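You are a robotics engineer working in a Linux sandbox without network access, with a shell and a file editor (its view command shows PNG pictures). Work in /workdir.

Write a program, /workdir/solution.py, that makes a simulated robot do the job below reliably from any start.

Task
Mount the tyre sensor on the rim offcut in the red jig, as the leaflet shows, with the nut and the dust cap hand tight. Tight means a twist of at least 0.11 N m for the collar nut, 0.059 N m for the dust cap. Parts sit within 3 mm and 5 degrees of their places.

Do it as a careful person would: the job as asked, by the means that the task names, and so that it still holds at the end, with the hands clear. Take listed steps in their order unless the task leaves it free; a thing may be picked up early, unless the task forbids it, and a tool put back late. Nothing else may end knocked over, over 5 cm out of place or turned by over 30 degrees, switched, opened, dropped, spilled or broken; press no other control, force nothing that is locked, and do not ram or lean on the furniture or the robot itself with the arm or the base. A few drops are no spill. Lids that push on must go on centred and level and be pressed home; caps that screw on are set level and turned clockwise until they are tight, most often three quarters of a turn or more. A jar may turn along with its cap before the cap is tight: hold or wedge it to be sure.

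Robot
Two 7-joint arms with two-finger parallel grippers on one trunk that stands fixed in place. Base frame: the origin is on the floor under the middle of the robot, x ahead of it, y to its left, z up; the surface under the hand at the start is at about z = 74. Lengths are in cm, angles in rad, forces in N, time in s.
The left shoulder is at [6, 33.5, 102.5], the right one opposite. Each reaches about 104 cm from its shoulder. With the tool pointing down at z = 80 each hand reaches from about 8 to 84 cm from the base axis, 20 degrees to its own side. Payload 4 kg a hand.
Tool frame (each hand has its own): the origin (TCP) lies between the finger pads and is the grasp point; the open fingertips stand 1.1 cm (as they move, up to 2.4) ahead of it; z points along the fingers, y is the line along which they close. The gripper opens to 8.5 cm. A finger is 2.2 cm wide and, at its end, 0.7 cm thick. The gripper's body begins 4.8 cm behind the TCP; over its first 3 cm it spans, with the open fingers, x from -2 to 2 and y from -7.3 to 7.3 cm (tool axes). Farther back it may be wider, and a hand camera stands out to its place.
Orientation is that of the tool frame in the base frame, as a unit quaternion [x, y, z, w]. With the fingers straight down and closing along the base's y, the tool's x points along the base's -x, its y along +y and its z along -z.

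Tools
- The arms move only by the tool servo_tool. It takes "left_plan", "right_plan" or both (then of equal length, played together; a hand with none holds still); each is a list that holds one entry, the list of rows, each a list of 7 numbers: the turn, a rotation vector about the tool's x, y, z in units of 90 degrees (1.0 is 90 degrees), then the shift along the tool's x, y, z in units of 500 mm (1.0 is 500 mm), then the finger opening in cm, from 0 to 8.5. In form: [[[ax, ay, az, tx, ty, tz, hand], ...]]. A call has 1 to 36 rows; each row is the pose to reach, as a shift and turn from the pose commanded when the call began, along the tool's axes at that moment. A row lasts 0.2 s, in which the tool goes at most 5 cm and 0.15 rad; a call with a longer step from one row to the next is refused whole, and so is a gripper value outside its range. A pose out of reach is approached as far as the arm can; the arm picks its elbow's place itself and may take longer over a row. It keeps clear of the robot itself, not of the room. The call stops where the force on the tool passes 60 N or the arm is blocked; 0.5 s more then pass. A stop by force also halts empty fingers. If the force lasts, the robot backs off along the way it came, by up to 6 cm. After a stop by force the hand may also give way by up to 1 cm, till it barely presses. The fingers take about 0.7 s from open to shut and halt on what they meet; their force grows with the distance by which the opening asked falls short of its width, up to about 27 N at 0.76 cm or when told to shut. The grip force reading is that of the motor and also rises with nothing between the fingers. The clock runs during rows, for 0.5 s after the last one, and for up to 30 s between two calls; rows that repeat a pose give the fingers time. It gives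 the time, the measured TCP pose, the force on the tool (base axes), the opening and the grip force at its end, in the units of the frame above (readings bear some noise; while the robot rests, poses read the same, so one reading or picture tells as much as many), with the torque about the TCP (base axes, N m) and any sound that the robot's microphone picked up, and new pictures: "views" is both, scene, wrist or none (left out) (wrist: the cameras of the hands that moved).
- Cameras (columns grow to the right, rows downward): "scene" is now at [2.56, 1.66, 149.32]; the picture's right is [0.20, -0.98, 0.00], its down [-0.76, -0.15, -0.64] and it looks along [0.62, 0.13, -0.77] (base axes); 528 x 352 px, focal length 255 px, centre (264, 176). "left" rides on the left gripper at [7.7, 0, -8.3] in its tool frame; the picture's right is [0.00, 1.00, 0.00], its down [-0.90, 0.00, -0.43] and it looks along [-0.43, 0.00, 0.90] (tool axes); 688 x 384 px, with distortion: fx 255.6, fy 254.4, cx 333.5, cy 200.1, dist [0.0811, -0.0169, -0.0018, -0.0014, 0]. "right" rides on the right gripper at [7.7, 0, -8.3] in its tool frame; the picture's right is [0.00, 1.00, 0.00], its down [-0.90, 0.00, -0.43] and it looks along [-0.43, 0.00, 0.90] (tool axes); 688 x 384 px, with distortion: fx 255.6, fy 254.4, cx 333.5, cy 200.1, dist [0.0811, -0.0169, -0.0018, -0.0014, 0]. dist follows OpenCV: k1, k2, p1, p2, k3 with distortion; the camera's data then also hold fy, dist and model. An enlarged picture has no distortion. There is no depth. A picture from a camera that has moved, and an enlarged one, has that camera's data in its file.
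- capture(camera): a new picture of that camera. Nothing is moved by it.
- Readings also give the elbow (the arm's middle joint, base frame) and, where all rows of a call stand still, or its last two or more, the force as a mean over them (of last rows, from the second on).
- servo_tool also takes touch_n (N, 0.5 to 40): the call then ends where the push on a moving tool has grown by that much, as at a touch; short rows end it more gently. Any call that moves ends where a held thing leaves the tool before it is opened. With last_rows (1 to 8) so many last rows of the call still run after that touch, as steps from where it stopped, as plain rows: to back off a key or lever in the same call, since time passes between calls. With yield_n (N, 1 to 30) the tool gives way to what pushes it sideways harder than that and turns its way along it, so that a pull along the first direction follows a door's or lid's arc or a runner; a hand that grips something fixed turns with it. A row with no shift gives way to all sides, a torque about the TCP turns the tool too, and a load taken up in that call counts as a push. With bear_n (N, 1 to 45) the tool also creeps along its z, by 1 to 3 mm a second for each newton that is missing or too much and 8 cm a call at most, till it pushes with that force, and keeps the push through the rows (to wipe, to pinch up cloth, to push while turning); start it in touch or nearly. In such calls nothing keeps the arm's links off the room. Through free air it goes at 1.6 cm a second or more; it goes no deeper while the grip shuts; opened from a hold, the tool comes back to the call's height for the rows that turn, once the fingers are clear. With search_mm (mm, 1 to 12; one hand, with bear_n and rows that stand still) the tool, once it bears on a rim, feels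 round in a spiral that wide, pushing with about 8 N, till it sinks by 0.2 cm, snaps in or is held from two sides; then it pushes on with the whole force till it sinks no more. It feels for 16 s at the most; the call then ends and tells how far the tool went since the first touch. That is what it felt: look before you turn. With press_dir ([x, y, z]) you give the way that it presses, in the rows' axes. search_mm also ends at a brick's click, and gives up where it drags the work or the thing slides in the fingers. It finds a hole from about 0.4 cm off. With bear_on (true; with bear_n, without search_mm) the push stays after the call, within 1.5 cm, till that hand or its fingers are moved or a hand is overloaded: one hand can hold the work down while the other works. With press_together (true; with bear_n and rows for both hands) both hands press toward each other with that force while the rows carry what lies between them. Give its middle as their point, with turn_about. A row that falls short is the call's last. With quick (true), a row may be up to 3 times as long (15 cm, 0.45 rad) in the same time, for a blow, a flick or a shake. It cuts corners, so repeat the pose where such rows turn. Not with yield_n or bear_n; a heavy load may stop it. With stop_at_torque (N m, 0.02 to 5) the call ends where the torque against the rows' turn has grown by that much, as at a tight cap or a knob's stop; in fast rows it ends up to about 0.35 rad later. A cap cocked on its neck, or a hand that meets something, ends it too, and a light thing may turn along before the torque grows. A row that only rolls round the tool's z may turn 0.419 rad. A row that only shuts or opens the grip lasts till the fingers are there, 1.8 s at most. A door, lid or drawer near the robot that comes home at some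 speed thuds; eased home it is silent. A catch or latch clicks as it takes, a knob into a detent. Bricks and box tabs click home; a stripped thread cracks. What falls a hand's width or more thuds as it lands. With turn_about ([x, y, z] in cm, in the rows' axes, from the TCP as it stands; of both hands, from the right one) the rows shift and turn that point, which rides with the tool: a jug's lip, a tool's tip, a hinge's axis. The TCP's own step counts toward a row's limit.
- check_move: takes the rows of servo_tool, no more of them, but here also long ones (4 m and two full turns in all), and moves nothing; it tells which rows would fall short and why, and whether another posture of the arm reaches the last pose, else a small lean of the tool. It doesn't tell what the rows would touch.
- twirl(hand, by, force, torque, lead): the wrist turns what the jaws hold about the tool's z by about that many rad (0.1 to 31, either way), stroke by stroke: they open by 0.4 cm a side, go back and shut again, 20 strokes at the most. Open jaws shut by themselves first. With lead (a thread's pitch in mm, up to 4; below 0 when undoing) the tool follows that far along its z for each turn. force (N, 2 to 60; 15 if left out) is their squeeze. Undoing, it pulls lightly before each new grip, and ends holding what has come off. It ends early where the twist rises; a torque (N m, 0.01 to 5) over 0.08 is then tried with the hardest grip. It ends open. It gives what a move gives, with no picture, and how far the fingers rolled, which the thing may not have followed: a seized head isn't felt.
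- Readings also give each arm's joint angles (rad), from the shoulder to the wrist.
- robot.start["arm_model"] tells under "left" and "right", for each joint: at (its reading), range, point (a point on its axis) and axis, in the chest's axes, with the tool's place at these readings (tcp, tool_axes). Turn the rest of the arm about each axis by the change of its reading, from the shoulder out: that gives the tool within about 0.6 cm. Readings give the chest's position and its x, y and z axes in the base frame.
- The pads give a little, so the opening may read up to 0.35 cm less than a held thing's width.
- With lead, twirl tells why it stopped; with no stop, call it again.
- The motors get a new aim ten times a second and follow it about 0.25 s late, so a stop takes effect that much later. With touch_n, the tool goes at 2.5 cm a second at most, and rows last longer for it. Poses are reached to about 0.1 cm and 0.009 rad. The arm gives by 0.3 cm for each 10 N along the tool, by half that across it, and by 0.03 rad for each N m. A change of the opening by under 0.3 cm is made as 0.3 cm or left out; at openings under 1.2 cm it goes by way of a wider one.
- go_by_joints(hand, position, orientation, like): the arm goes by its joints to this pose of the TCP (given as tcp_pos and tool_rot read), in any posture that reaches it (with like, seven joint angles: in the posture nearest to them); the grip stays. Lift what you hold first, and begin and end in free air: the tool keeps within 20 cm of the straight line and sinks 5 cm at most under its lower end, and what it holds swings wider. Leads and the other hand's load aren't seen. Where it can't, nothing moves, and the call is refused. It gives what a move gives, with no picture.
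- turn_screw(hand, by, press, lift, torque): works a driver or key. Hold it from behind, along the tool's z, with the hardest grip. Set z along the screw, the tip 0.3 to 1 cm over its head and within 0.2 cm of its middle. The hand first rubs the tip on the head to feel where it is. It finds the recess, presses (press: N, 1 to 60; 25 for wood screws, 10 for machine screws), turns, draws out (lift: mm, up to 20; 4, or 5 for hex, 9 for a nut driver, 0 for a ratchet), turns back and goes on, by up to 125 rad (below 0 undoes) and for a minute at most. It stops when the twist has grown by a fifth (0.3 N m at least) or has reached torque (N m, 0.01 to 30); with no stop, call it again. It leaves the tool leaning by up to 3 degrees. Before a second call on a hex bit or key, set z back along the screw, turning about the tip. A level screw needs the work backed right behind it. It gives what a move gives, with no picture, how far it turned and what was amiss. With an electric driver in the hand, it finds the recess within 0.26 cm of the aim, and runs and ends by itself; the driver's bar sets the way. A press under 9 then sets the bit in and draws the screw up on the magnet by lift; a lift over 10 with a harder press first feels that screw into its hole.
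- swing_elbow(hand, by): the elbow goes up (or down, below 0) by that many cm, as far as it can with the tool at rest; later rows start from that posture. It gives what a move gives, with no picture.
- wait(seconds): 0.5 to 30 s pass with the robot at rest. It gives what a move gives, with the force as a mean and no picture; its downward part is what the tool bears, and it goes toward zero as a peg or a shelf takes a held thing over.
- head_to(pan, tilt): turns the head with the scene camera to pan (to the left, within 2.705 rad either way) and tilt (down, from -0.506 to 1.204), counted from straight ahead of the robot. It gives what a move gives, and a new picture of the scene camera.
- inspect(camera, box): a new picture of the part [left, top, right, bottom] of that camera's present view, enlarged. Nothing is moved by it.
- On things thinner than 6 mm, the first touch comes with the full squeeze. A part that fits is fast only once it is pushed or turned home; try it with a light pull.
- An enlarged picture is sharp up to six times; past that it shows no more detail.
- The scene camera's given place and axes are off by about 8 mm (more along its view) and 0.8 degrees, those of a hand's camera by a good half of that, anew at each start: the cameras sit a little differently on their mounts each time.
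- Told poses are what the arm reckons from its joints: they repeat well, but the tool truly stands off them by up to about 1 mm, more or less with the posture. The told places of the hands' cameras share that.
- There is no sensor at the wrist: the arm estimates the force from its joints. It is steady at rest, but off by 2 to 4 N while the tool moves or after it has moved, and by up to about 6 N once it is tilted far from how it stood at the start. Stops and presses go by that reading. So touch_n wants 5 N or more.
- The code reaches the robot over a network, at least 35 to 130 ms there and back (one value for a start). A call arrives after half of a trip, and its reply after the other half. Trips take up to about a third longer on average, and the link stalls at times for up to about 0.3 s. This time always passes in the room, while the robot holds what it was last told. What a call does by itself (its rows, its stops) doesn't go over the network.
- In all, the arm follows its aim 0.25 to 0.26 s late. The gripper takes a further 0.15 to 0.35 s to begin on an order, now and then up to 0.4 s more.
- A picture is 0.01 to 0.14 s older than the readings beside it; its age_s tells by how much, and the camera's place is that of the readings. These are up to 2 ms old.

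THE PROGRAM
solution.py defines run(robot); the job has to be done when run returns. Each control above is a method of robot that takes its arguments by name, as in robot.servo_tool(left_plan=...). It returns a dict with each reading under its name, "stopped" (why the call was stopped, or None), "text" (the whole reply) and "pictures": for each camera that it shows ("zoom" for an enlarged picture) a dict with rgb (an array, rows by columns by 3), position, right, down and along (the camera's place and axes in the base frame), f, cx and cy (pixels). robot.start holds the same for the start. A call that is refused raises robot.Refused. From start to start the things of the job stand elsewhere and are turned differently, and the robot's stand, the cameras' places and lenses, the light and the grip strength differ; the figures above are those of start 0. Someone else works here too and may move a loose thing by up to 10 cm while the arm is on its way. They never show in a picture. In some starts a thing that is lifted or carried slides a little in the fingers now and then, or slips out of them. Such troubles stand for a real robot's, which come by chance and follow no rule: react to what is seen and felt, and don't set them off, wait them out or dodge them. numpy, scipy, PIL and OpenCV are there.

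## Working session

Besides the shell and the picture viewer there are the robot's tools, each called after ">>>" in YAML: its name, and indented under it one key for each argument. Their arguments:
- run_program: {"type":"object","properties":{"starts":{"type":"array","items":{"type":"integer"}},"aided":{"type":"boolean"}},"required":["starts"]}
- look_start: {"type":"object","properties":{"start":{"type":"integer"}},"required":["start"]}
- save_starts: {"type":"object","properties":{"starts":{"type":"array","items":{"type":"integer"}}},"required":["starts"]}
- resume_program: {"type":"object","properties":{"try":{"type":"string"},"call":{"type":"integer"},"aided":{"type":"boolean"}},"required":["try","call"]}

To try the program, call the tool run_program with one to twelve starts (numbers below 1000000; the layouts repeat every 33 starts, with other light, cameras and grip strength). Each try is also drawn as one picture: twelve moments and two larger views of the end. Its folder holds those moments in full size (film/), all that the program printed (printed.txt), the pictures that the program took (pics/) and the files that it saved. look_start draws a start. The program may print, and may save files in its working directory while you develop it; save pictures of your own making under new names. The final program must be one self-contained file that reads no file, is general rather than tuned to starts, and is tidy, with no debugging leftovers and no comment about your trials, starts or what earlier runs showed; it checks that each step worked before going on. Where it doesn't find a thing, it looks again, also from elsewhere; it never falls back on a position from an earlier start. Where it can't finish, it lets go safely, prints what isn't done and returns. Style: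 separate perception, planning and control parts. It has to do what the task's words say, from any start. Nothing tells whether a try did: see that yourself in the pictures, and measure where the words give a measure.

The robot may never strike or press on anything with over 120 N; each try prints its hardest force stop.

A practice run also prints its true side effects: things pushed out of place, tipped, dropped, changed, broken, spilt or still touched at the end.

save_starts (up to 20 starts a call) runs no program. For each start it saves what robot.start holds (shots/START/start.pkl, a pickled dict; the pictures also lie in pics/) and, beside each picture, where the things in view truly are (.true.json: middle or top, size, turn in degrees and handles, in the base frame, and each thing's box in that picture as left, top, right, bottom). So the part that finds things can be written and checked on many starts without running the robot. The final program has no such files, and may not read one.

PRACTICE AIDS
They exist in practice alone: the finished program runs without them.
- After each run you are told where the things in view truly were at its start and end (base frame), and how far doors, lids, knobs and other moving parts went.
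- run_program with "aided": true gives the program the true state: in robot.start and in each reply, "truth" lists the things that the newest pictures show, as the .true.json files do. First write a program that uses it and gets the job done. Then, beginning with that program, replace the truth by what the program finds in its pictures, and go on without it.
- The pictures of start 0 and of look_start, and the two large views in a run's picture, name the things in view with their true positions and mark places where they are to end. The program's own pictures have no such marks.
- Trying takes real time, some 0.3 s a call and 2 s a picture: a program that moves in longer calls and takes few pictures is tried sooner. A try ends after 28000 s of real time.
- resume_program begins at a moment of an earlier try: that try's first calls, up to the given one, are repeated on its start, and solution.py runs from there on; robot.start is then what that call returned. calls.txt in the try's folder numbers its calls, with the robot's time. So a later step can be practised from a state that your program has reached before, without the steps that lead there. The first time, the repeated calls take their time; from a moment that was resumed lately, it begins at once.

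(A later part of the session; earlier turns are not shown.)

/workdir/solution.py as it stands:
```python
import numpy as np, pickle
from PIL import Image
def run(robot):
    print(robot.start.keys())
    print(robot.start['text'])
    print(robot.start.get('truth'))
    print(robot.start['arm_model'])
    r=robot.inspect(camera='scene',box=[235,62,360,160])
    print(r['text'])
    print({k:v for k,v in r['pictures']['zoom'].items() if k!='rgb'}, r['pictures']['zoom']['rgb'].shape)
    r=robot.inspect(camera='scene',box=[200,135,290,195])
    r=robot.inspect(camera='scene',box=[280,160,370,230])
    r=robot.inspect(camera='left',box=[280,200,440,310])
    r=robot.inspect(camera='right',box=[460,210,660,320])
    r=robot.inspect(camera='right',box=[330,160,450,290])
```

View /workdir/pics/m_scene.png

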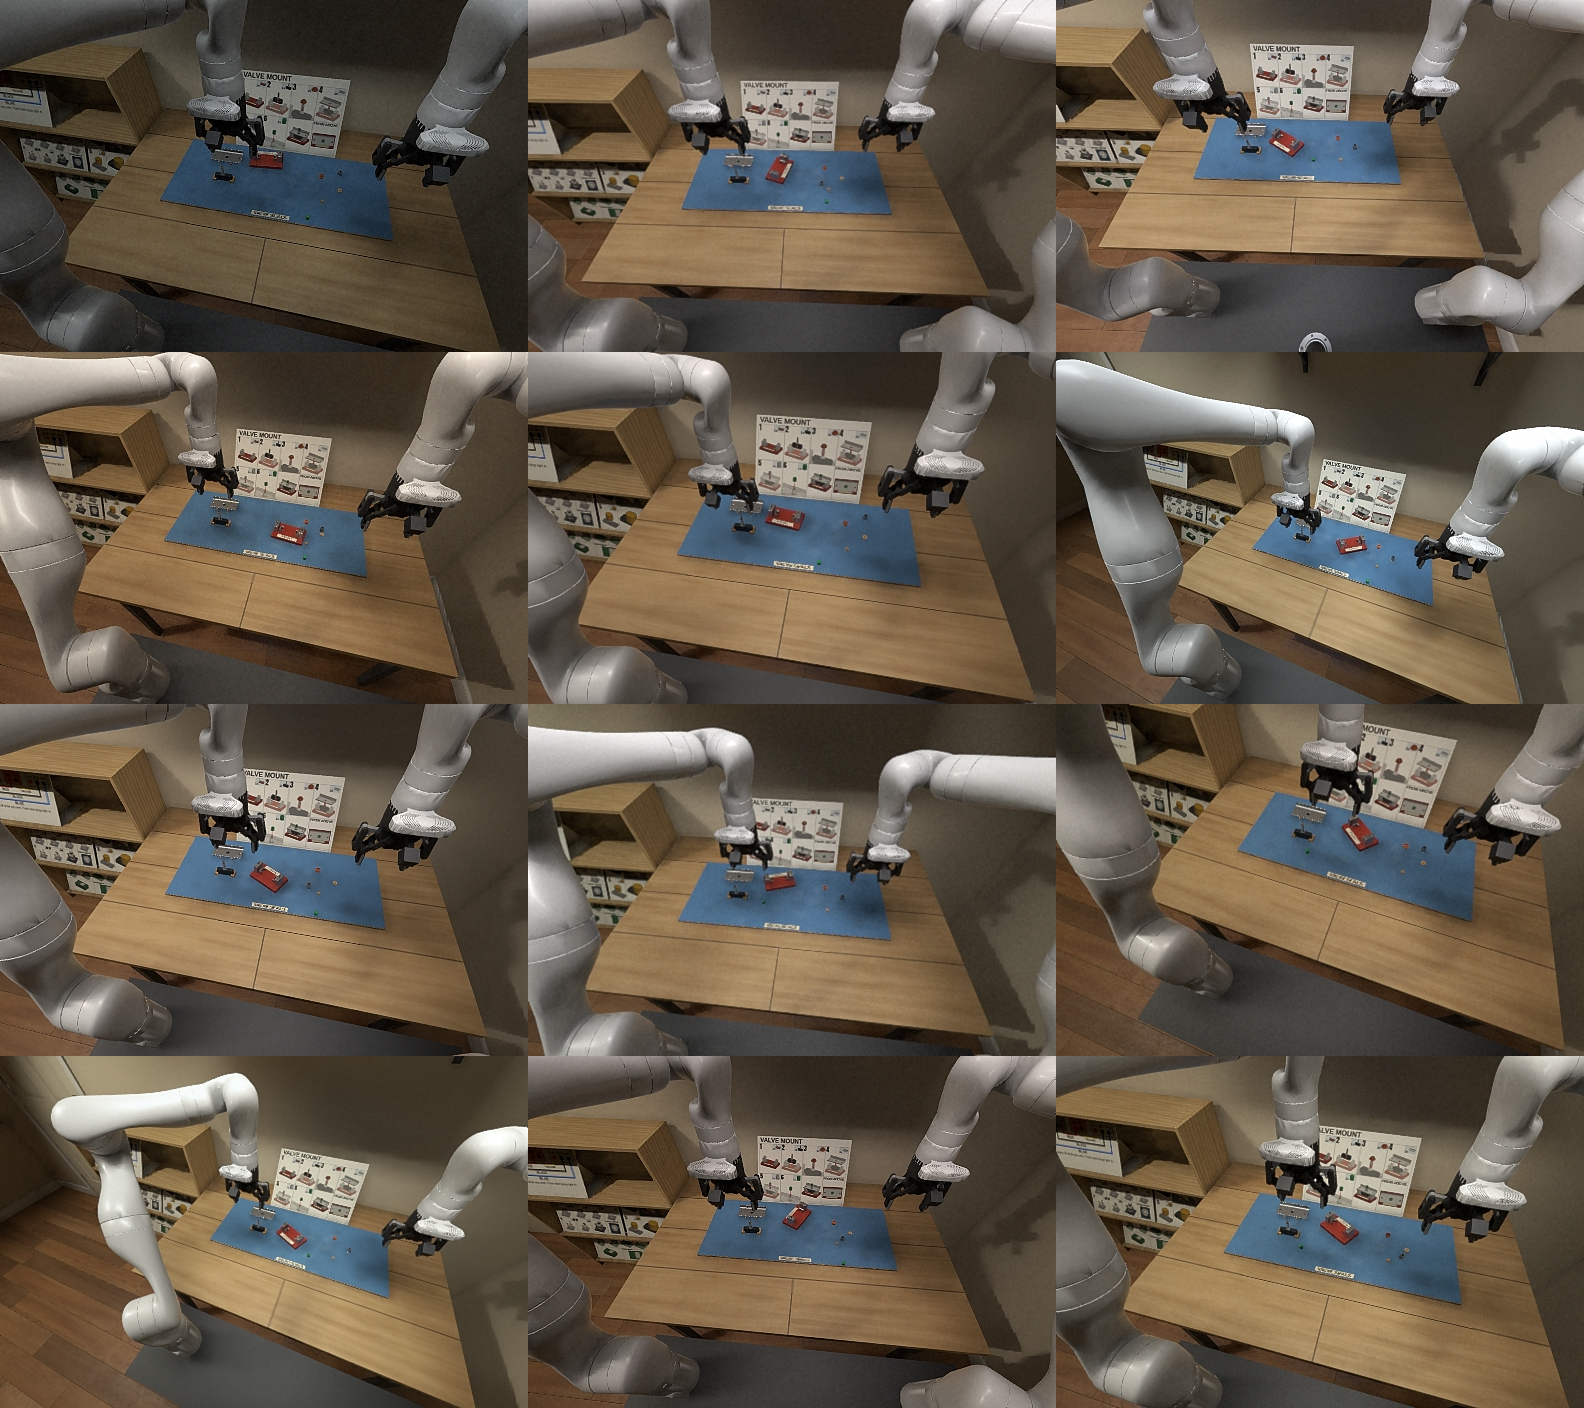

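View /workdir/pics/m_left.png

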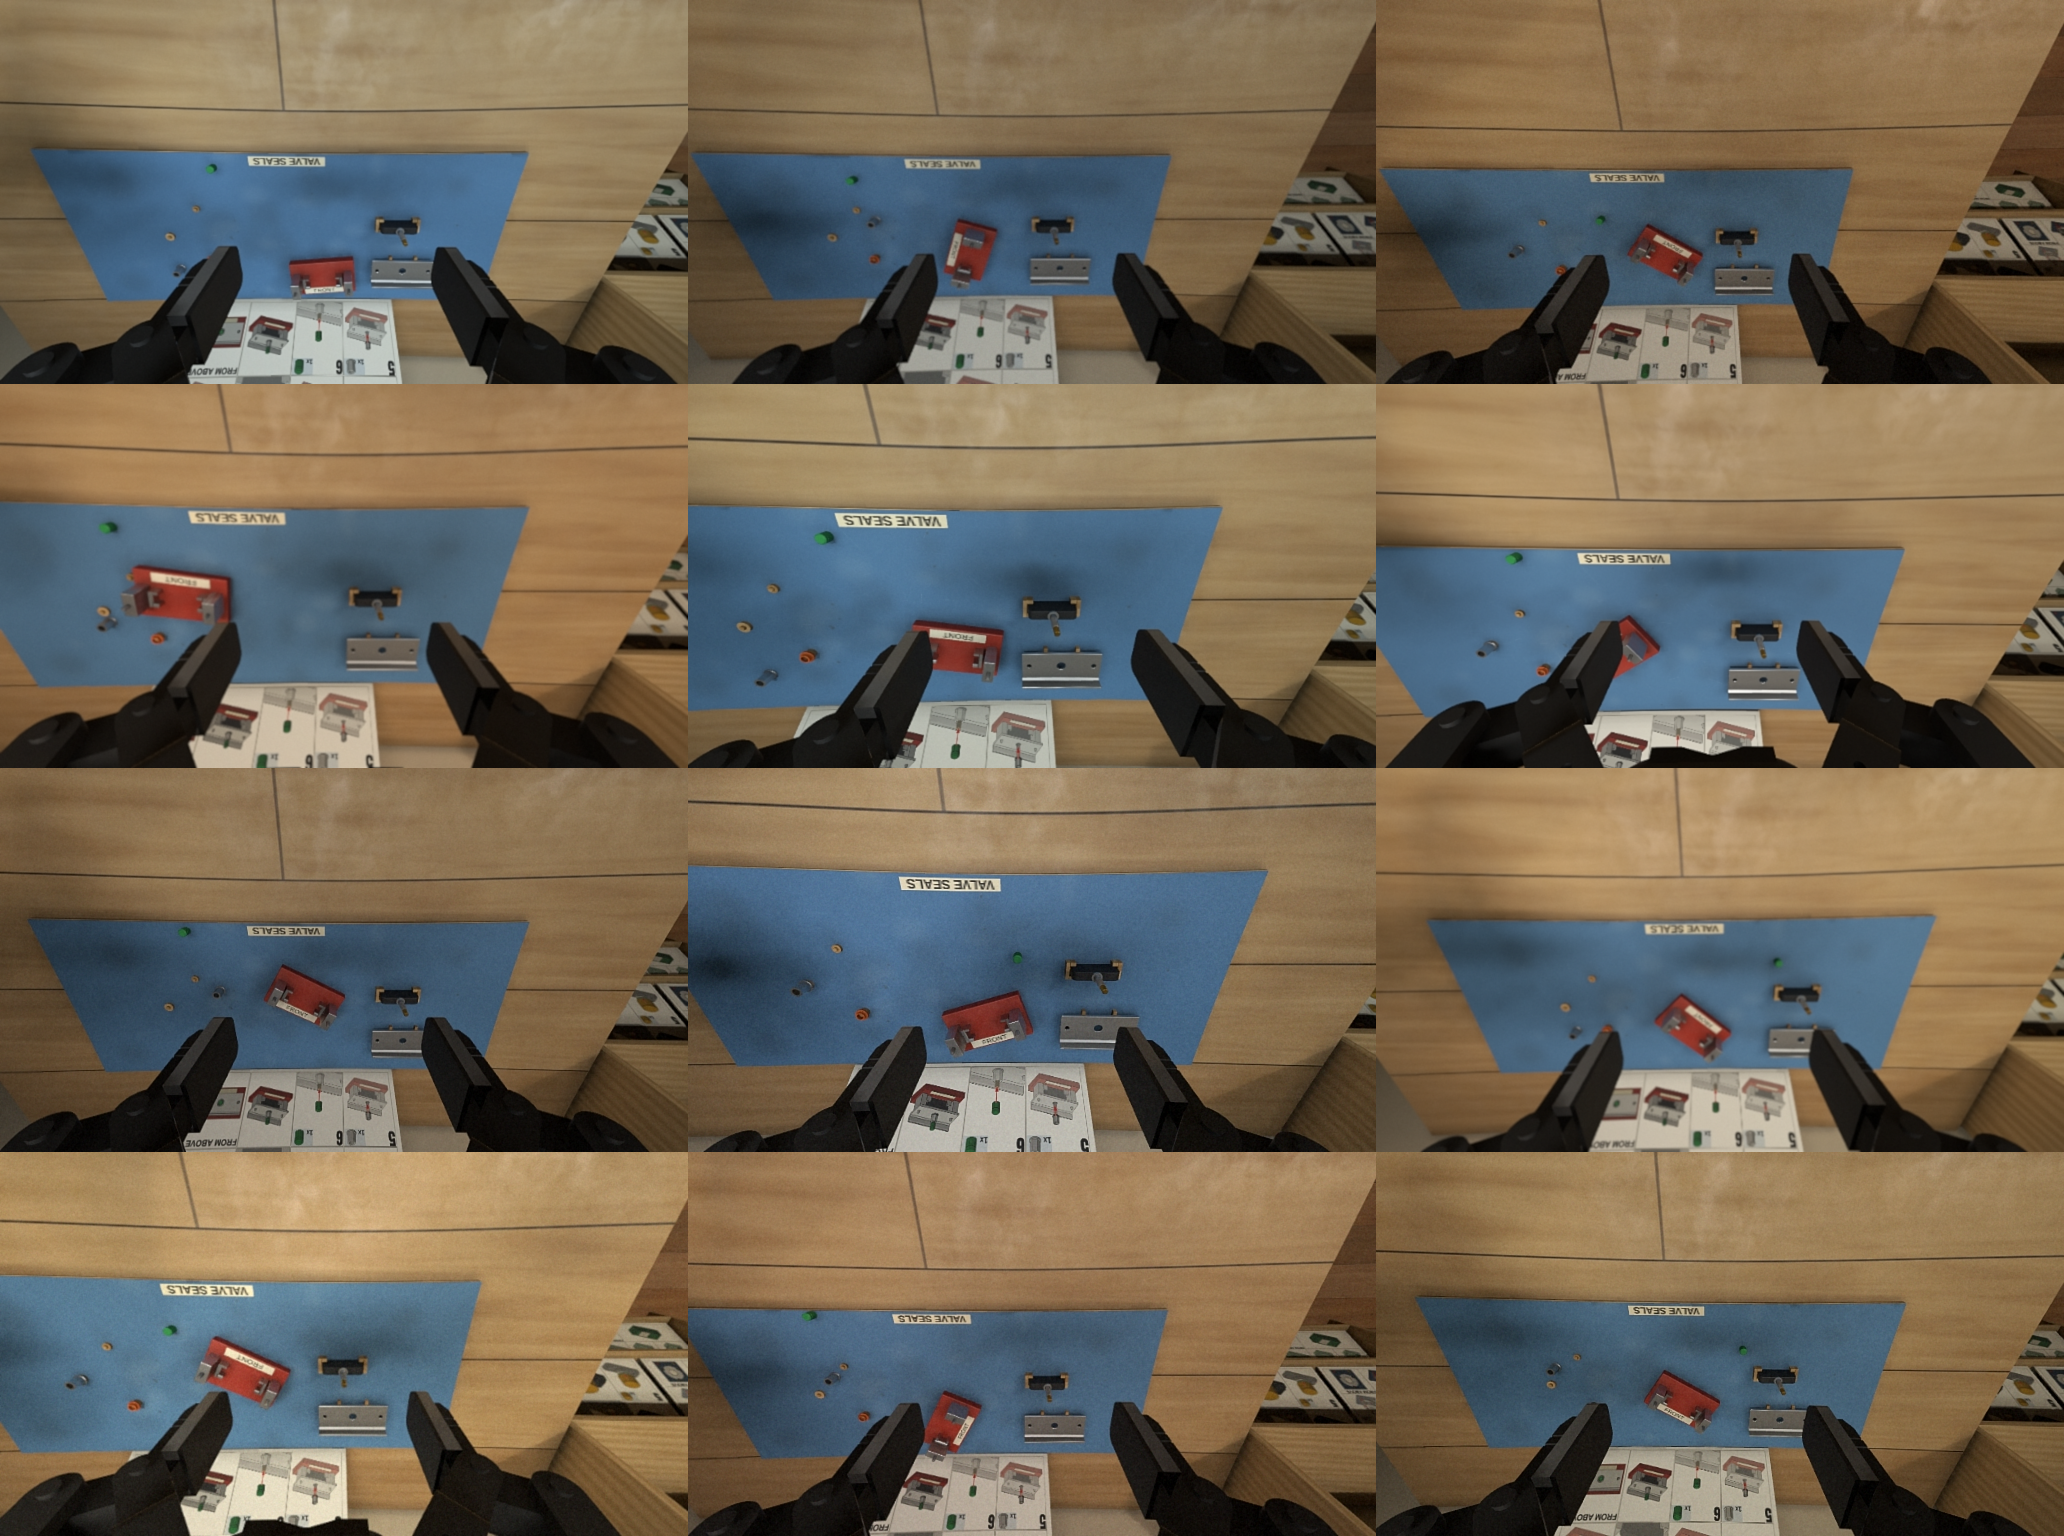

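```bash
cd /workdir; mkdir -p dev; cat > dev/base.py <<'EOF'
import numpy as np, pickle, cv2, json
from scipy.spatial.transform import Rotation as Rot
np.set_printoptions(precision=3, suppress=True, linewidth=200)
DOWN=np.diag([-1.,1.,-1.])
def down(yaw=0., pitch=0.):
    return Rot.from_euler('z',yaw,degrees=True).as_matrix()@Rot.from_euler('y',-pitch,degrees=True).as_matrix()@DOWN
class Arm:
    def __init__(s,robot,side):
        s.robot=robot; s.side=side; s.take(robot.start); s.open=8.5
    def take(s,r):
        s.r=r
        s.p=np.array(r[s.side+'_tcp_pos'],float); s.R=Rot.from_quat(r[s.side+'_tool_rot']).as_matrix()
        s.f=np.array(r[s.side+'_contact_force']); s.w=r[s.side+'_width']; s.tq=np.array(r[s.side+'_wrist_torque'])
        s.q=np.array(r[s.side+'_joint angles'])
        return r
    def show(s,tag=''):
        print(tag,s.side,'t',s.r['time_s'],'p',s.p,'rv',np.degrees(Rot.from_matrix(s.R@DOWN.T).as_rotvec()),'f',s.f,'tq',s.tq,'w',s.w,s.r[s.side+'_finger_force'],'q',s.q,'stop',s.r['stopped'])
    def send(s,rows,views='none',**kw):
        return s.take(s.robot.servo_tool(**{s.side+'_plan':[rows]},views=views,**kw))
    def move(s,p=None,R=None,w=None,step=4.,turn=0.14,hold=0,views='none',**kw):
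        p=s.p if p is None else np.array(p,float); R=s.R if R is None else R
        if w is not None: s.open=w
        t=s.R.T@(p-s.p); rv=Rot.from_matrix(s.R.T@R).as_rotvec()
        n=int(max(1,np.ceil(np.linalg.norm(t)/step),np.ceil(np.linalg.norm(rv)/turn)))
        if n+hold>36:
            s.move(s.p+(p-s.p)/2,s.R@Rot.from_rotvec(rv/2).as_matrix(),step=step,turn=turn,**kw)
            return s.move(p,R,step=step,turn=turn,hold=hold,views=views,**kw)
        rows=[[*(rv*min(k/n,1)/(np.pi/2)),*(t*min(k/n,1)/50),s.open] for k in range(1,n+hold+1)]
        return s.send([[float(x) for x in r] for r in rows],views=views,**kw)
    def grip(s,w,**kw):
        s.open=w
        return s.send([[0,0,0,0,0,0,w]],**kw)
def project(pic,P):
    d=np.asarray(P,float)-pic['position']
    x=d@pic['right']/(d@pic['along']); y=d@pic['down']/(d@pic['along'])
    if 'dist' in pic:
        k1,k2,p1,p2,k3=pic['dist']; r2=x*x+y*y; g=1+k1*r2+k2*r2*r2+k3*r2**3
        x,y=x*g+2*p1*x*y+p2*(r2+2*x*x), y*g+p1*(r2+2*y*y)+2*p2*x*y
    return np.stack([pic['cx']+pic['f']*x,pic['cy']+pic.get('fy',pic['f'])*y],-1)
def zoom_at(robot,cam,pic,P,half):
    u,v=project(pic,P); H,W=pic['rgb'].shape[:2]
    hw=half; hh=half*H/W
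    u=np.clip(u,hw,W-hw); v=np.clip(v,hh,H-hh)
    return robot.inspect(camera=cam,box=[int(u-hw),int(v-hh),int(u+hw),int(v+hh)])['pictures']['zoom']
EOF
cat > dev/e1.py <<'EOF'
def run(robot):
    T={t['name']:np.array(t['centre']) for t in robot.start['truth']}
    L=Arm(robot,'left'); Rr=Arm(robot,'right')
    r=L.move([66,9,100],down(0,35),views='wrist'); L.show(); print(r['text'])
    pic=r['pictures']['left']
    print({k:v for k,v in pic.items() if k!='rgb'})
    for y in (19.5,-1.5):
        for z,x in ((93,91.5),(81,86)):
            zoom_at(robot,'left',pic,[x,y,z],115)
    for name,yaw in (('valve jig',0),('valve jig',60),('upright tyre sensor',0),('wheel rim offcut',0),('sealing grommet',0),('collar nut',0),('dust cap',0)):
        c=T[name]
        L.move([L.p[0],L.p[1],90],None)
        L.move([c[0],c[1],90],down(yaw)); L.show(name)
        zt={'valve jig':86,'upright tyre sensor':85,'wheel rim offcut':83}.get(name,80)
        r=L.move([c[0],c[1],zt],down(yaw),views='wrist'); L.show(name)
        z=zoom_at(robot,'left',r['pictures']['left'],c,{'valve jig':130,'upright tyre sensor':110,'wheel rim offcut':130}.get(name,58))
        print({k:v for k,v in z.items() if k!='rgb'})
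EOF
cat dev/base.py dev/e1.py > solution.py
```

```text
(no output)
```

>>> run_program:
  starts: [4]
  aided: true

```text
start 4: the program ran to its end; ended at 38 s after 33 calls; force stops 0; side effects: none; picture: runs/003_start4/film.png
truly, at the start (base frame, cm): valve jig middle [67.1, 15.0, 78.3], turned -99.0 degrees; upright tyre sensor middle [60.0, 29.0, 78.7], turned -90.0 degrees; sealing grommet middle [68.0, -7.0, 76.3], turned -90.0 degrees; wheel rim offcut middle [70.9, 31.0, 76.9], turned -90.0 degrees; collar nut middle [72.0, -14.2, 76.0], turned 94.0 degrees; dust cap middle [49.9, 0.9, 75.9], turned -79.0 degrees; blue parts board middle [63.0, 9.0, 75.1], turned -90.0 degrees
truly, at the end (base frame, cm): valve jig middle [67.1, 15.0, 78.3], turned -99.0 degrees; upright tyre sensor middle [60.0, 29.0, 78.7], turned -90.0 degrees; sealing grommet middle [68.0, -7.0, 76.3], turned -90.0 degrees; wheel rim offcut middle [70.9, 31.0, 76.9], turned -90.0 degrees; collar nut middle [72.0, -14.2, 76.0], turned 94.0 degrees; dust cap middle [49.9, 0.9, 75.9], turned -79.0 degrees; blue parts board middle [63.0, 9.0, 75.1], turned -90.0 degrees; valve mount leaflet middle [89.8, 9.0, 87.3], turned -90.0 degrees
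, 0.004, 0.427]), 'along': array([ 0.427,  0.001, -0.904]), 'f': 794.4, 'cx': 341.7, 'cy': 161.9, 'age_s': 0.12}
wheel rim offcut left t 19.9 p [70.89 31.02 90.11] rv [ 0.229 -0.229 -0.115] f [ 0.5 -0.4 -2.1] tq [-0.14  0.07  0.09] w 8.53 0.0 q [-0.157  1.002 -0.564  0.813  0.476  1.421  2.897] stop None
wheel rim offcut left t 21.0 p [70.93 30.98 83.03] rv [ 0.115  0.229 -0.115] f [-0.7 -0.5 -1.5] tq [ 0.07 -0.07  0.13] w 8.53 0.1 q [-0.166  1.072 -0.546  0.904  0.497  1.276  2.869] stop None
{'position': array([63.25, 30.96, 91.36]), 'right': array([0.003, 1.   , 0.002]), 'down': array([ 0.904, -0.003,  0.428]), 'along': array([ 0.428,  0.001, -0.904]), 'f': 675.0, 'cx': 344.5, 'cy': 163.7, 'age_s': 0.097}
sealing grommet left t 24.8 p [68.44 -1.33 89.89] rv [ 0.115 -0.344  0.229] f [-1.3  0.7 -2.4] tq [-0.09 -0.14  0.1 ] w 8.53 0.1 q [ 0.494  1.307 -0.478  0.049  0.476  1.787  2.62 ] stop None
sealing grommet left t 28.1 p [67.83 -5.98 81.69] rv [-0.344 -0.344  0.   ] f [-0.1  0.5 -2.4] tq [-0.18  0.09  0.06] w 8.53 0.1 q [ 0.557  1.422 -0.192  0.031  0.188  1.679  2.578] stop None
{'position': array([60.09, -5.95, 89.93]), 'right': array([-0.   ,  1.   , -0.007]), 'down': array([0.9  , 0.003, 0.436]), 'along': array([ 0.436, -0.006, -0.9  ]), 'f': 1499.3, 'cx': 439.1, 'cy': 83.0, 'age_s': 0.107}
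collar nut left t 30.9 p [67.65 -5.95 84.47] rv [-0.802 -0.802  0.   ] f [-1.7 -0.6 -2.1] tq [ 0.   -0.23  0.09] w 8.53 0.1 q [ 0.559  1.386 -0.155  0.024  0.15   1.712  2.58 ] stop None
collar nut left t 31.9 p [67.71 -6.18 84.4 ] rv [-0.917 -1.031  0.   ] f [-0.6 -0.7 -0.4] tq [ 0.07 -0.05  0.11] w 8.53 0.0 q [ 0.56   1.389 -0.154  0.019  0.15   1.71   2.576] stop None
{'position': array([59.89, -6.06, 92.56]), 'right': array([-0.001,  1.   , -0.015]), 'down': array([0.895, 0.007, 0.446]), 'along': array([ 0.446, -0.013, -0.895]), 'f': 1506.8, 'cx': 927.2, 'cy': -58.0, 'age_s': 0.124}
dust cap left t 36.5 p [49.92  0.83 89.88] rv [0.    0.    0.115] f [ 0.9  1.2 -1.3] tq [-0.31  0.12  0.01] w 8.53 0.1 q [ 0.522  0.693 -0.194  1.361  0.138  1.101  2.407] stop None
dust cap left t 37.7 p [49.97  0.88 80.07] rv [ 0.    -0.115  0.   ] f [-0.8  0.7 -1.5] tq [-0.18 -0.07 -0.01] w 8.53 0.0 q [ 0.522  0.824 -0.187  1.461  0.18   0.871  2.375] stop None
{'position': array([42.26,  0.9 , 88.33]), 'right': array([-0.001,  1.   ,  0.   ]), 'down': array([0.902, 0.001, 0.431]), 'along': array([ 0.431,  0.001, -0.902]), 'f': 1499.3, 'cx': 346.5, 'cy': 41.9, 'age_s': 0.11}
```

```bash
cd /workdir; cut -c1-260 runs/003_start4/printed.txt | head -40; ls runs/003_start4/pics/*.png; cat > mont.py <<'EOF'
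import sys
from PIL import Image, ImageDraw
def mont(files,out,cols=2,rot=False,scale=1.0):
    ims=[Image.open(f).convert('RGB') for f in files]
    if rot: ims=[i.rotate(180) for i in ims]
    if scale!=1: ims=[i.resize((int(i.width*scale),int(i.height*scale)),Image.LANCZOS) for i in ims]
    w=max(i.width for i in ims);h=max(i.height for i in ims)
    M=Image.new('RGB',(w*cols,h*((len(ims)+cols-1)//cols)))
    d=ImageDraw.Draw(M)
    for k,i in enumerate(ims):
        M.paste(i,((k%cols)*w,(k//cols)*h)); d.text(((k%cols)*w+3,(k//cols)*h+3),files[k].split('/')[-1] if len(set(f.split('/')[1] for f in files))==1 else files[k].split('/')[1]+' '+files[k].split('/')[-1],fill=(255,255,0))
    M.save(out)
if __name__=='__main__':
    a=sys.argv[1:]; cols=2; rot=False; scale=1.0
    while a[0].startswith('-'):
        o=a.pop(0)
        if o=='-r': rot=True
        elif o.startswith('-c'): cols=int(o[2:])
        elif o.startswith('-s'): scale=float(o[2:])
    mont(a,'pics/m.png',cols,rot,scale)
EOF
cd runs/003_start4/pics; cd /workdir; python3 mont.py -r $(ls runs/003_start4/pics/*zoom.png | head -4)
```

```text
 left t 1.8 p [ 66.     9.01 100.05] rv [ -0.116 -34.913   0.   ] f [-1.2  0.  -1.2] tq [-0.01 -0.31  0.04] w 8.53 0.1 q [ 0.351  0.524 -0.253  1.513  0.696  0.689  2.154] stop None
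time_s: 1.8
left_tcp_pos: [66.0, 9.01, 100.05]
left_tool_rot: [0.0, 0.954, -0.001, 0.3]
left_contact_force: [-1.2, 0.0, -1.2]
left_wrist_torque: [-0.01, -0.31, 0.04]
left_width: 8.53
left_finger_force: 0.1
left_joint angles: [0.351, 0.524, -0.253, 1.513, 0.696, 0.689, 2.154]
left_elbow: [25.81, 26.41, 139.01]
right_tcp_pos: [43.08, -16.18, 110.63]
right_tool_rot: [0.0, 1.0, -0.001, 0.0]
right_contact_force: [-0.1, 0.3, -0.1]
right_wrist_torque: [0.09, 0.06, 0.11]
right_width: 8.53
right_finger_force: 0.0
right_joint angles: [-0.051, 0.286, -0.656, 1.389, 0.175, 1.524, 2.546]
right_elbow: [17.41, -34.3, 143.0]
left joints allow a turn about the tool's z of: [1.047, -6.283]
chest position: [0.0, -0.01, 102.45]
chest axes: [[1.0, -0.0001, 0.0], [0.0001, 1.0, 0.0], [0.0, 0.0, 1.0]]
head pan, tilt: [0.166, 0.885]
{'position': array([ 54.95,   8.99, 102.47]), 'right': array([ 0.001,  1.   , -0.001]), 'down': array([0.494, 0.001, 0.869]), 'along': array([ 0.869, -0.001, -0.494]), 'f': 255.6, 'cx': 333.5, 'cy': 200.1, 'fy': 254.4, 'dist': array([ 0.081, -0.017, -0.002, -0
valve jig left t 5.1 p [67.07 15.05 89.99] rv [-0.115 -0.115  0.115] f [-1.5  0.4 -2.1] tq [-0.25 -0.3  -0.07] w 8.53 0.0 q [ 0.093  0.962 -0.524  0.895  0.431  1.37   2.639] stop None
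valve jig left t 6.6 p [67.13 15.   86.06] rv [0.344 0.344 0.115] f [-1.  -0.4 -1.7] tq [ 0.03 -0.07  0.03] w 8.53 0.1 q [ 0.094  1.005 -0.511  0.934  0.445  1.304  2.625] stop None
{'position': array([59.51, 14.88, 94.4 ]), 'right': array([-0.002,  1.   ,  0.005]), 'down': array([ 0.906, -0.001,  0.424]), 'along': array([ 0.424,  0.006, -0.905]), 'f': 675.0, 'cx': 344.5, 'cy': 189.7, 'age_s': 0.1}
valve jig left t 10.4 p [67.11 14.99 89.98] rv [ 0.     0.12  59.902] f [-0.1  1.1 -2.7] tq [-0.33  0.02  0.09] w 8.53 0.1 q [ 0.166  0.932 -0.316  0.894  0.257  1.347  1.681] stop None
valve jig left t 11.3 p [67.12 15.03 86.02] rv [ 0.     0.12  60.001] f [ 0.6 -0.9 -3. ] tq [0.1  0.1  0.05] w 8.53 0.1 q [ 0.161  0.967 -0.311  0.953  0.267  1.257  1.669] stop None
{'position': array([63.28,  8.33, 94.22]), 'right': array([-0.866,  0.5  , -0.001]), 'down': array([0.451, 0.782, 0.43 ]), 'along': array([ 0.215,  0.372, -0.903]), 'f': 675.0, 'cx': 342.0, 'cy': 189.7, 'age_s': 0.103}
upright tyre sensor left t 14.5 p [59.91 28.96 90.  ] rv [-0.115 -0.229  0.   ] f [-0.6 -0.2 -3.2] tq [ 0.06 -0.15  0.01] w 8.53 0.1 q [-0.251  0.752 -0.6    1.368  0.436  1.148  2.744] stop None
upright tyre sensor left t 16.2 p [60.03 29.02 85.  ] rv [-0.115  0.229  0.229] f [ 1.1 -0.6 -3.1] tq [-0.01  0.25 -0.05] w 8.53 0.0 q [-0.241  0.82  -0.572  1.414  0.471  1.051  2.714] stop None
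{'position': array([52.39, 28.95, 93.35]), 'right': array([-0.004,  1.   , -0.001]), 'down': array([0.904, 0.004, 0.427]), 'along': array([ 0.427,  0.001, -0.904]), 'f': 794.4, 'cx': 341.7, 'cy': 161.9, 'age_s': 0.12}
wheel rim offcut left t 19.9 p [70.89 31.02 90.11] rv [ 0.229 -0.229 -0.115] f [ 0.5 -0.4 -2.1] tq [-0.14  0.07  0.09] w 8.53 0.0 q [-0.157  1.002 -0.564  0.813  0.476  1.421  2.897] stop None
wheel rim offcut left t 21.0 p [70.93 30.98 83.03] rv [ 0.115  0.229 -0.115] f [-0.7 -0.5 -1.5] tq [ 0.07 -0.07  0.13] w 8.53 0.1 q [-0.166  1.072 -0.546  0.904  0.497  1.276  2.869] stop None
{'position': array([63.25, 30.96, 91.36]), 'right': array([0.003, 1.   , 0.002]), 'down': array([ 0.904, -0.003,  0.428]), 'along': array([ 0.428,  0.001, -0.904]), 'f': 675.0, 'cx': 344.5, 'cy': 163.7, 'age_s': 0.097}
sealing grommet left t 24.8 p [68.44 -1.33 89.89] rv [ 0.115 -0.344  0.229] f [-1.3  0.7 -2.4] tq [-0.09 -0.14  0.1 ] w 8.53 0.1 q [ 0.494  1.307 -0.478  0.049  0.476  1.787  2.62 ] stop None
sealing grommet left t 28.1 p [67.83 -5.98 81.69] rv [-0.344 -0.344  0.   ] f [-0.1  0.5 -2.4] tq [-0.18  0.09  0.06] w 8.53 0.1 q [ 0.557  1.422 -0.192  0.031  0.188  1.679  2.578] stop None
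{'position': array([60.09, -5.95, 89.93]), 'right': array([-0.   ,  1.   , -0.007]), 'down': array([0.9  , 0.003, 0.436]), 'along': array([ 0.436, -0.006, -0.9  ]), 'f': 1499.3, 'cx': 439.1, 'cy': 83.0, 'age_s': 0.107}
collar nut left t 30.9 p [67.65 -5.95 84.47] rv [-0.802 -0.802  0.   ] f [-1.7 -0.6 -2.1] tq [ 0.   -0.23  0.09] w 8.53 0.1 q [ 0.559  1.386 -0.155  0.024  0.15   1.712  2.58 ] stop None
collar nut left t 31.9 p [67.71 -6.18 84.4 ] rv [-0.917 -1.031  0.   ] f [-0.6 -0.7 -0.4] tq [ 0.07 -0.05  0.11] w 8.53 0.0 q [ 0.56   1.389 -0.154  0.019  0.15   1.71   2.576] stop None
runs/003_start4/pics/000_left.png
runs/003_start4/pics/000_right.png
runs/003_start4/pics/000_scene.png
runs/003_start4/pics/001_left.png
runs/003_start4/pics/002_zoom.png
runs/003_start4/pics/003_zoom.png
runs/003_start4/pics/004_zoom.png
runs/003_start4/pics/005_zoom.png
runs/003_start4/pics/009_left.png
runs/003_start4/pics/010_zoom.png
runs/003_start4/pics/014_left.png
runs/003_start4/pics/015_zoom.png
runs/003_start4/pics/018_left.png
runs/003_start4/pics/020_zoom.png
runs/003_start4/pics/023_left.png
runs/003_start4/pics/024_zoom.png
runs/003_start4/pics/028_left.png
runs/003_start4/pics/030_zoom.png
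runs/003_start4/pics/033_left.png
runs/003_start4/pics/034_zoom.png
runs/003_start4/pics/038_left.png
runs/003_start4/pics/039_zoom.png
```

View /workdir/pics/m.png

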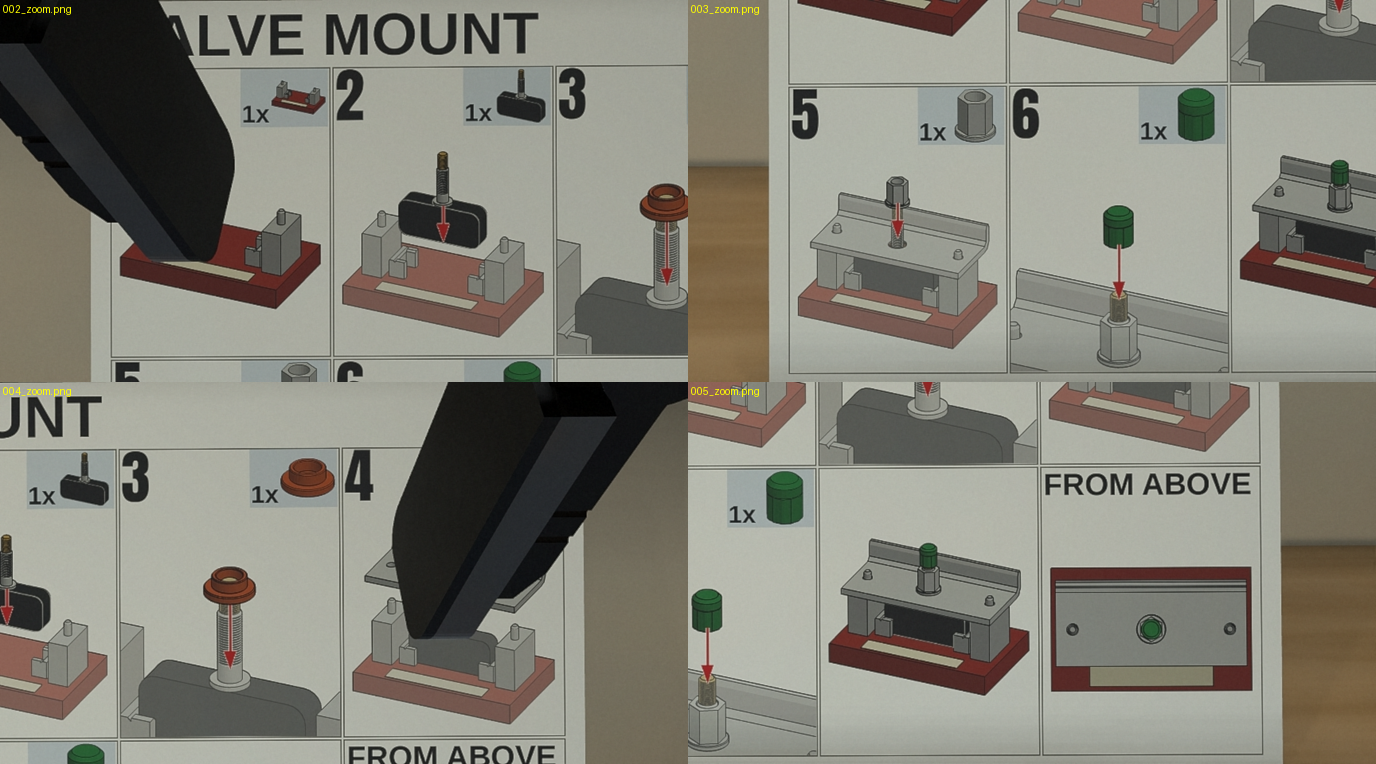

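```bash
cd /workdir; python3 mont.py -r $(ls runs/003_start4/pics/*zoom.png | tail -7) runs/003_start4/pics/038_left.png
```

```text
(no output)
```

View /workdir/pics/m.png

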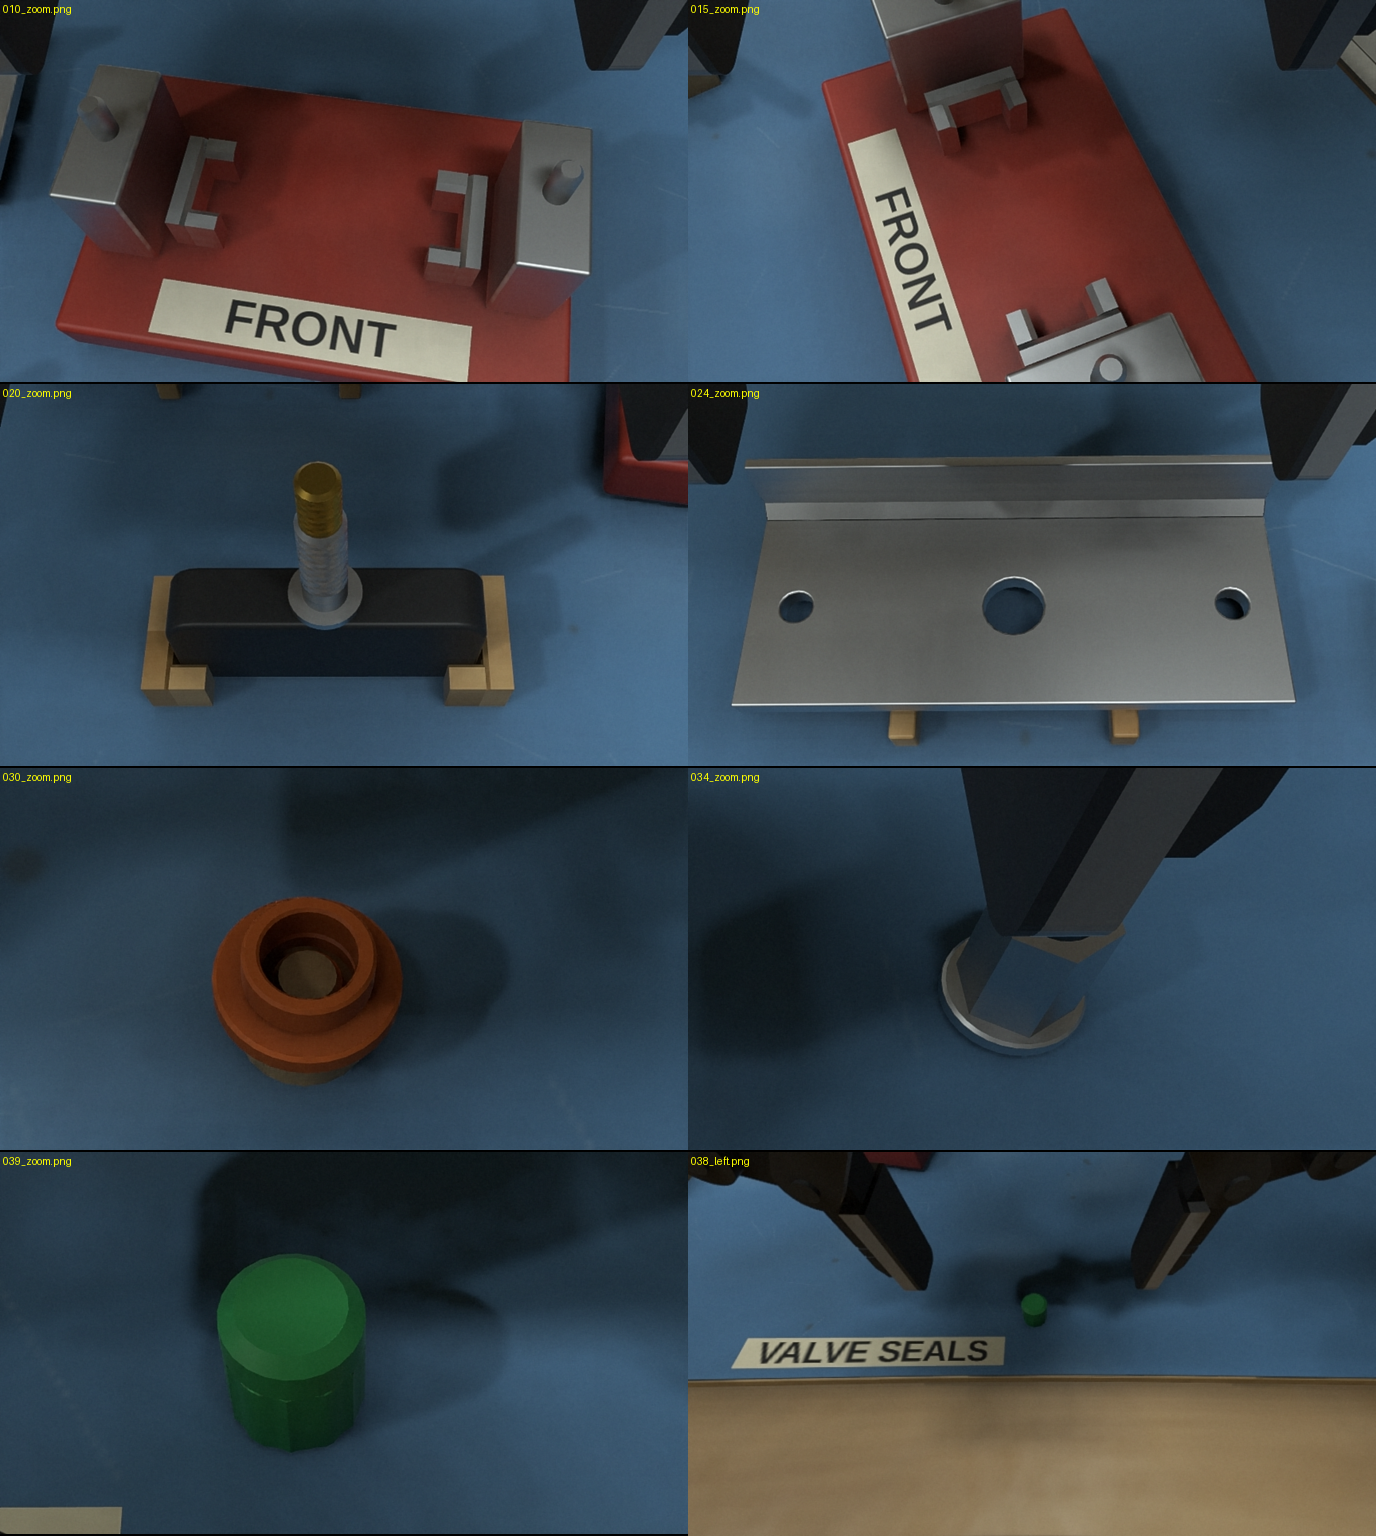

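```bash
cd /workdir; cat > dev/e2.py <<'EOF'
LOG=[]
def shot(robot,A,P,halfcm,tag):
    cam=A.side
    campos=A.p+A.R@np.array([7.7,0,-8.3])
    pic=dict(position=campos,right=A.R@[0,1,0],down=A.R@[-.903,0,-.43],along=A.R@[-.43,0,.903],f=255.6,fy=254.4,cx=333.5,cy=200.1,dist=[0.0811,-0.0169,-0.0018,-0.0014,0],rgb=np.zeros((384,688,3)))
    d=(np.array(P)-campos)@pic['along']
    z=zoom_at(robot,cam,pic,P,min(344,max(58,255*halfcm/d*688/384)))
    LOG.append(dict(tag=tag,pic=z,p=A.p,R=A.R,w=A.w,q=A.q,side=cam))
def run(robot):
    T={t['name']:np.array(t['centre']) for t in robot.start['truth']}
    L=Arm(robot,'left'); Rr=Arm(robot,'right')
    Rr.move([35,-35,105])
    c=T['valve jig']
    for yaw,pitch,h in ((0,0,11),(45,0,11),(90,0,11),(135,0,11),(180,0,11),(225,0,11),(270,0,11),(150,-20,10),(60,-25,10),(-10,-20,10),(-10,25,12),(60,25,12)):
        R=down(yaw,pitch)
        if yaw==150: L.move(None,down(210))
        L.move(c-R[:,2]*h,R,hold=2); L.show('jig')
        shot(robot,L,c,7,'jig')
        if pitch==25 or yaw in (0,135):
            a=np.radians(61); e=np.array([np.cos(a),np.sin(a),0])
            for sg in (-1,1): shot(robot,L,c+sg*4.2*e+[0,0,1],2.5,'jigz')
    L.move([60,20,95],down(0))
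    for name,half,h0 in (('upright tyre sensor',4.5,9),('wheel rim offcut',5.5,9),('collar nut',1.6,6),('dust cap',1.6,6)):
        c=T[name]
        L.move([L.p[0],L.p[1],95]); L.move([c[0],c[1],95],down(0))
        for yaw,pitch,h in ((0,0,h0),(-15,30,h0+5),(60,0,h0),(90,-20,h0),(90,28,h0+6)):
            if name in('collar nut','dust cap') and (yaw,pitch)==(90,28): continue
            R=down(yaw,pitch)
            L.move(c-R[:,2]*h,R,hold=2); L.show(name)
            shot(robot,L,c,half,name)
        L.move([c[0],c[1],95],down(0))
    L.move([45,10,95],down(0))
    for w in (8.5,6,3,1.5,0):
        L.grip(w); L.show('fingers')
        shot(robot,L,L.p+L.R[:,2]*0.5,3.6,'fingers')
    L.move([40,35,105],down(0),w=8.5)
    c=T['sealing grommet']
    Rr.move([c[0],c[1],92],down(30))
    for yaw,pitch,h in ((0,0,5),(20,35,12),(60,0,5),(120,-20,5)):
        R=down(yaw,pitch)
        Rr.move(c-R[:,2]*h,R,hold=2); Rr.show('grommet')
        shot(robot,Rr,c,1.6,'grommet')
    pickle.dump(LOG,open('views.pkl','wb'))
EOF
cat dev/base.py dev/e2.py > solution.py
```

```text
(no output)
```

>>> run_program:
  starts: [6]
  aided: true

```text
start 6: the program ran to its end; ended at 134 s after 104 calls; force stops 0; side effects: none; picture: runs/004_start6/film.png
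truly, at the start (base frame, cm): valve jig middle [60.5, 11.6, 78.3], turned 61.0 degrees; upright tyre sensor middle [60.0, 29.0, 78.7], turned -90.0 degrees; sealing grommet middle [68.0, -7.0, 76.3], turned -90.0 degrees; wheel rim offcut middle [70.9, 31.0, 76.9], turned -90.0 degrees; collar nut middle [59.5, -4.1, 76.0], turned 151.0 degrees; dust cap middle [48.0, -7.4, 75.9], turned 63.0 degrees; blue parts board middle [63.0, 9.0, 75.1], turned -90.0 degrees
truly, at the end (base frame, cm): valve jig middle [60.5, 11.6, 78.3], turned 61.0 degrees; upright tyre sensor middle [60.0, 29.0, 78.7], turned -90.0 degrees; sealing grommet middle [68.0, -7.0, 76.3], turned -90.0 degrees; wheel rim offcut middle [70.9, 31.0, 76.9], turned -90.0 degrees; collar nut middle [55.4, 0.3, 76.0], turned 151.0 degrees; dust cap middle [48.0, -7.4, 75.9], turned 63.0 degrees; blue parts board middle [63.0, 9.0, 75.1], turned -90.0 degrees; valve mount leaflet middle [89.8, 9.0, 87.3], turned -90.0 degrees
tq [0.08 0.   0.03] w 8.52 0.1 q [ 0.241  0.941 -0.375  1.262 -0.016  0.819  1.136] stop None
dust cap left t 99.7 p [48.01 -7.47 81.92] rv [-0.115 -0.115 -0.229] f [-1.6 -0.3  1.1] tq [-0.02 -0.03  0.11] w 8.52 0.0 q [ 0.517  0.923 -0.501  1.272  0.456  1.054  2.073] stop None
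dust cap left t 101.9 p [42.77 -5.96 85.48] rv [ -3.836 -29.642 -14.53 ] f [ 0.5 -1.6 -1.2] tq [0.1 0.1 0.1] w 8.52 0.0 q [ 0.993  0.576 -0.021  1.939  1.021  0.422  1.485] stop None
dust cap left t 105.2 p [48.01 -7.42 81.92] rv [ 0.     0.    59.902] f [-2.3  0.3 -0.8] tq [-0.05 -0.18 -0.11] w 8.52 0.1 q [ 0.66   0.873 -0.202  1.281  0.183  1.004  1.206] stop None
dust cap left t 107.4 p [47.9  -5.33 81.55] rv [-16.11   15.471  88.99 ] f [-1.1 -0.6 -0.8] tq [ 0.1  -0.04  0.03] w 8.52 0.0 q [ 0.401  0.771 -0.297  1.632 -0.15   0.56   1.096] stop None
fingers left t 113.1 p [44.9   9.91 95.02] rv [ 0.229 -0.115  0.   ] f [-0.8 -1.1  1.1] tq [ 0.15 -0.13 -0.02] w 8.52 0.0 q [ 0.133  0.504 -0.606  1.616  0.314  1.121  2.323] stop None
fingers left t 114.7 p [44.9   9.91 95.02] rv [ 0.229 -0.115  0.   ] f [-0.7 -1.2  1.1] tq [ 0.17 -0.14 -0.03] w 6.03 0.1 q [ 0.133  0.504 -0.606  1.616  0.314  1.121  2.323] stop None
fingers left t 116.4 p [44.9   9.91 95.02] rv [ 0.229 -0.115  0.   ] f [-0.7 -1.1  1.1] tq [ 0.16 -0.13 -0.01] w 3.03 0.1 q [ 0.133  0.504 -0.606  1.616  0.314  1.121  2.323] stop None
fingers left t 117.8 p [44.9   9.91 95.02] rv [ 0.229 -0.115  0.   ] f [-0.8 -1.   1.1] tq [ 0.14 -0.17 -0.02] w 1.53 0.1 q [ 0.133  0.504 -0.606  1.616  0.314  1.121  2.323] stop None
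fingers left t 119.4 p [44.9   9.91 95.02] rv [ 0.229 -0.115  0.   ] f [-0.7 -1.   1.1] tq [ 0.13 -0.14 -0.01] w 0.0 28.3 q [ 0.133  0.504 -0.606  1.616  0.314  1.121  2.323] stop None
grommet right t 127.3 p [68.02 -7.04 81.33] rv [ 0.115 -0.344  0.   ] f [-1.   1.   1.8] tq [ 0.04 -0.14 -0.09] w 8.52 0.1 q [ 0.14   1.223 -0.902  0.787  0.85   1.391  2.403] stop None
grommet right t 129.8 p [61.47 -9.29 86.16] rv [  5.962 -34.488  19.407] f [1.1 1.1 0. ] tq [-0.14 -0.1  -0.23] w 8.52 0.0 q [ 0.007  0.714 -0.625  1.88   1.599  0.41   1.651] stop None
grommet right t 132.6 p [66.76 -7.46 82.24] rv [ 1.545 -6.892 52.758] f [0.8 0.8 1.1] tq [-0.17  0.11 -0.07] w 8.52 0.0 q [-0.052  1.374 -1.496  1.054  1.4    1.491  3.065] stop None
grommet right t 133.8 p [66.79 -7.42 82.19] rv [ 1.07  -6.897 53.272] f [0.1 0.8 0. ] tq [-0.03  0.   -0.01] w 8.52 0.1 q [-0.037  1.487 -1.731  1.054  1.625  1.644  3.053] stop None
```

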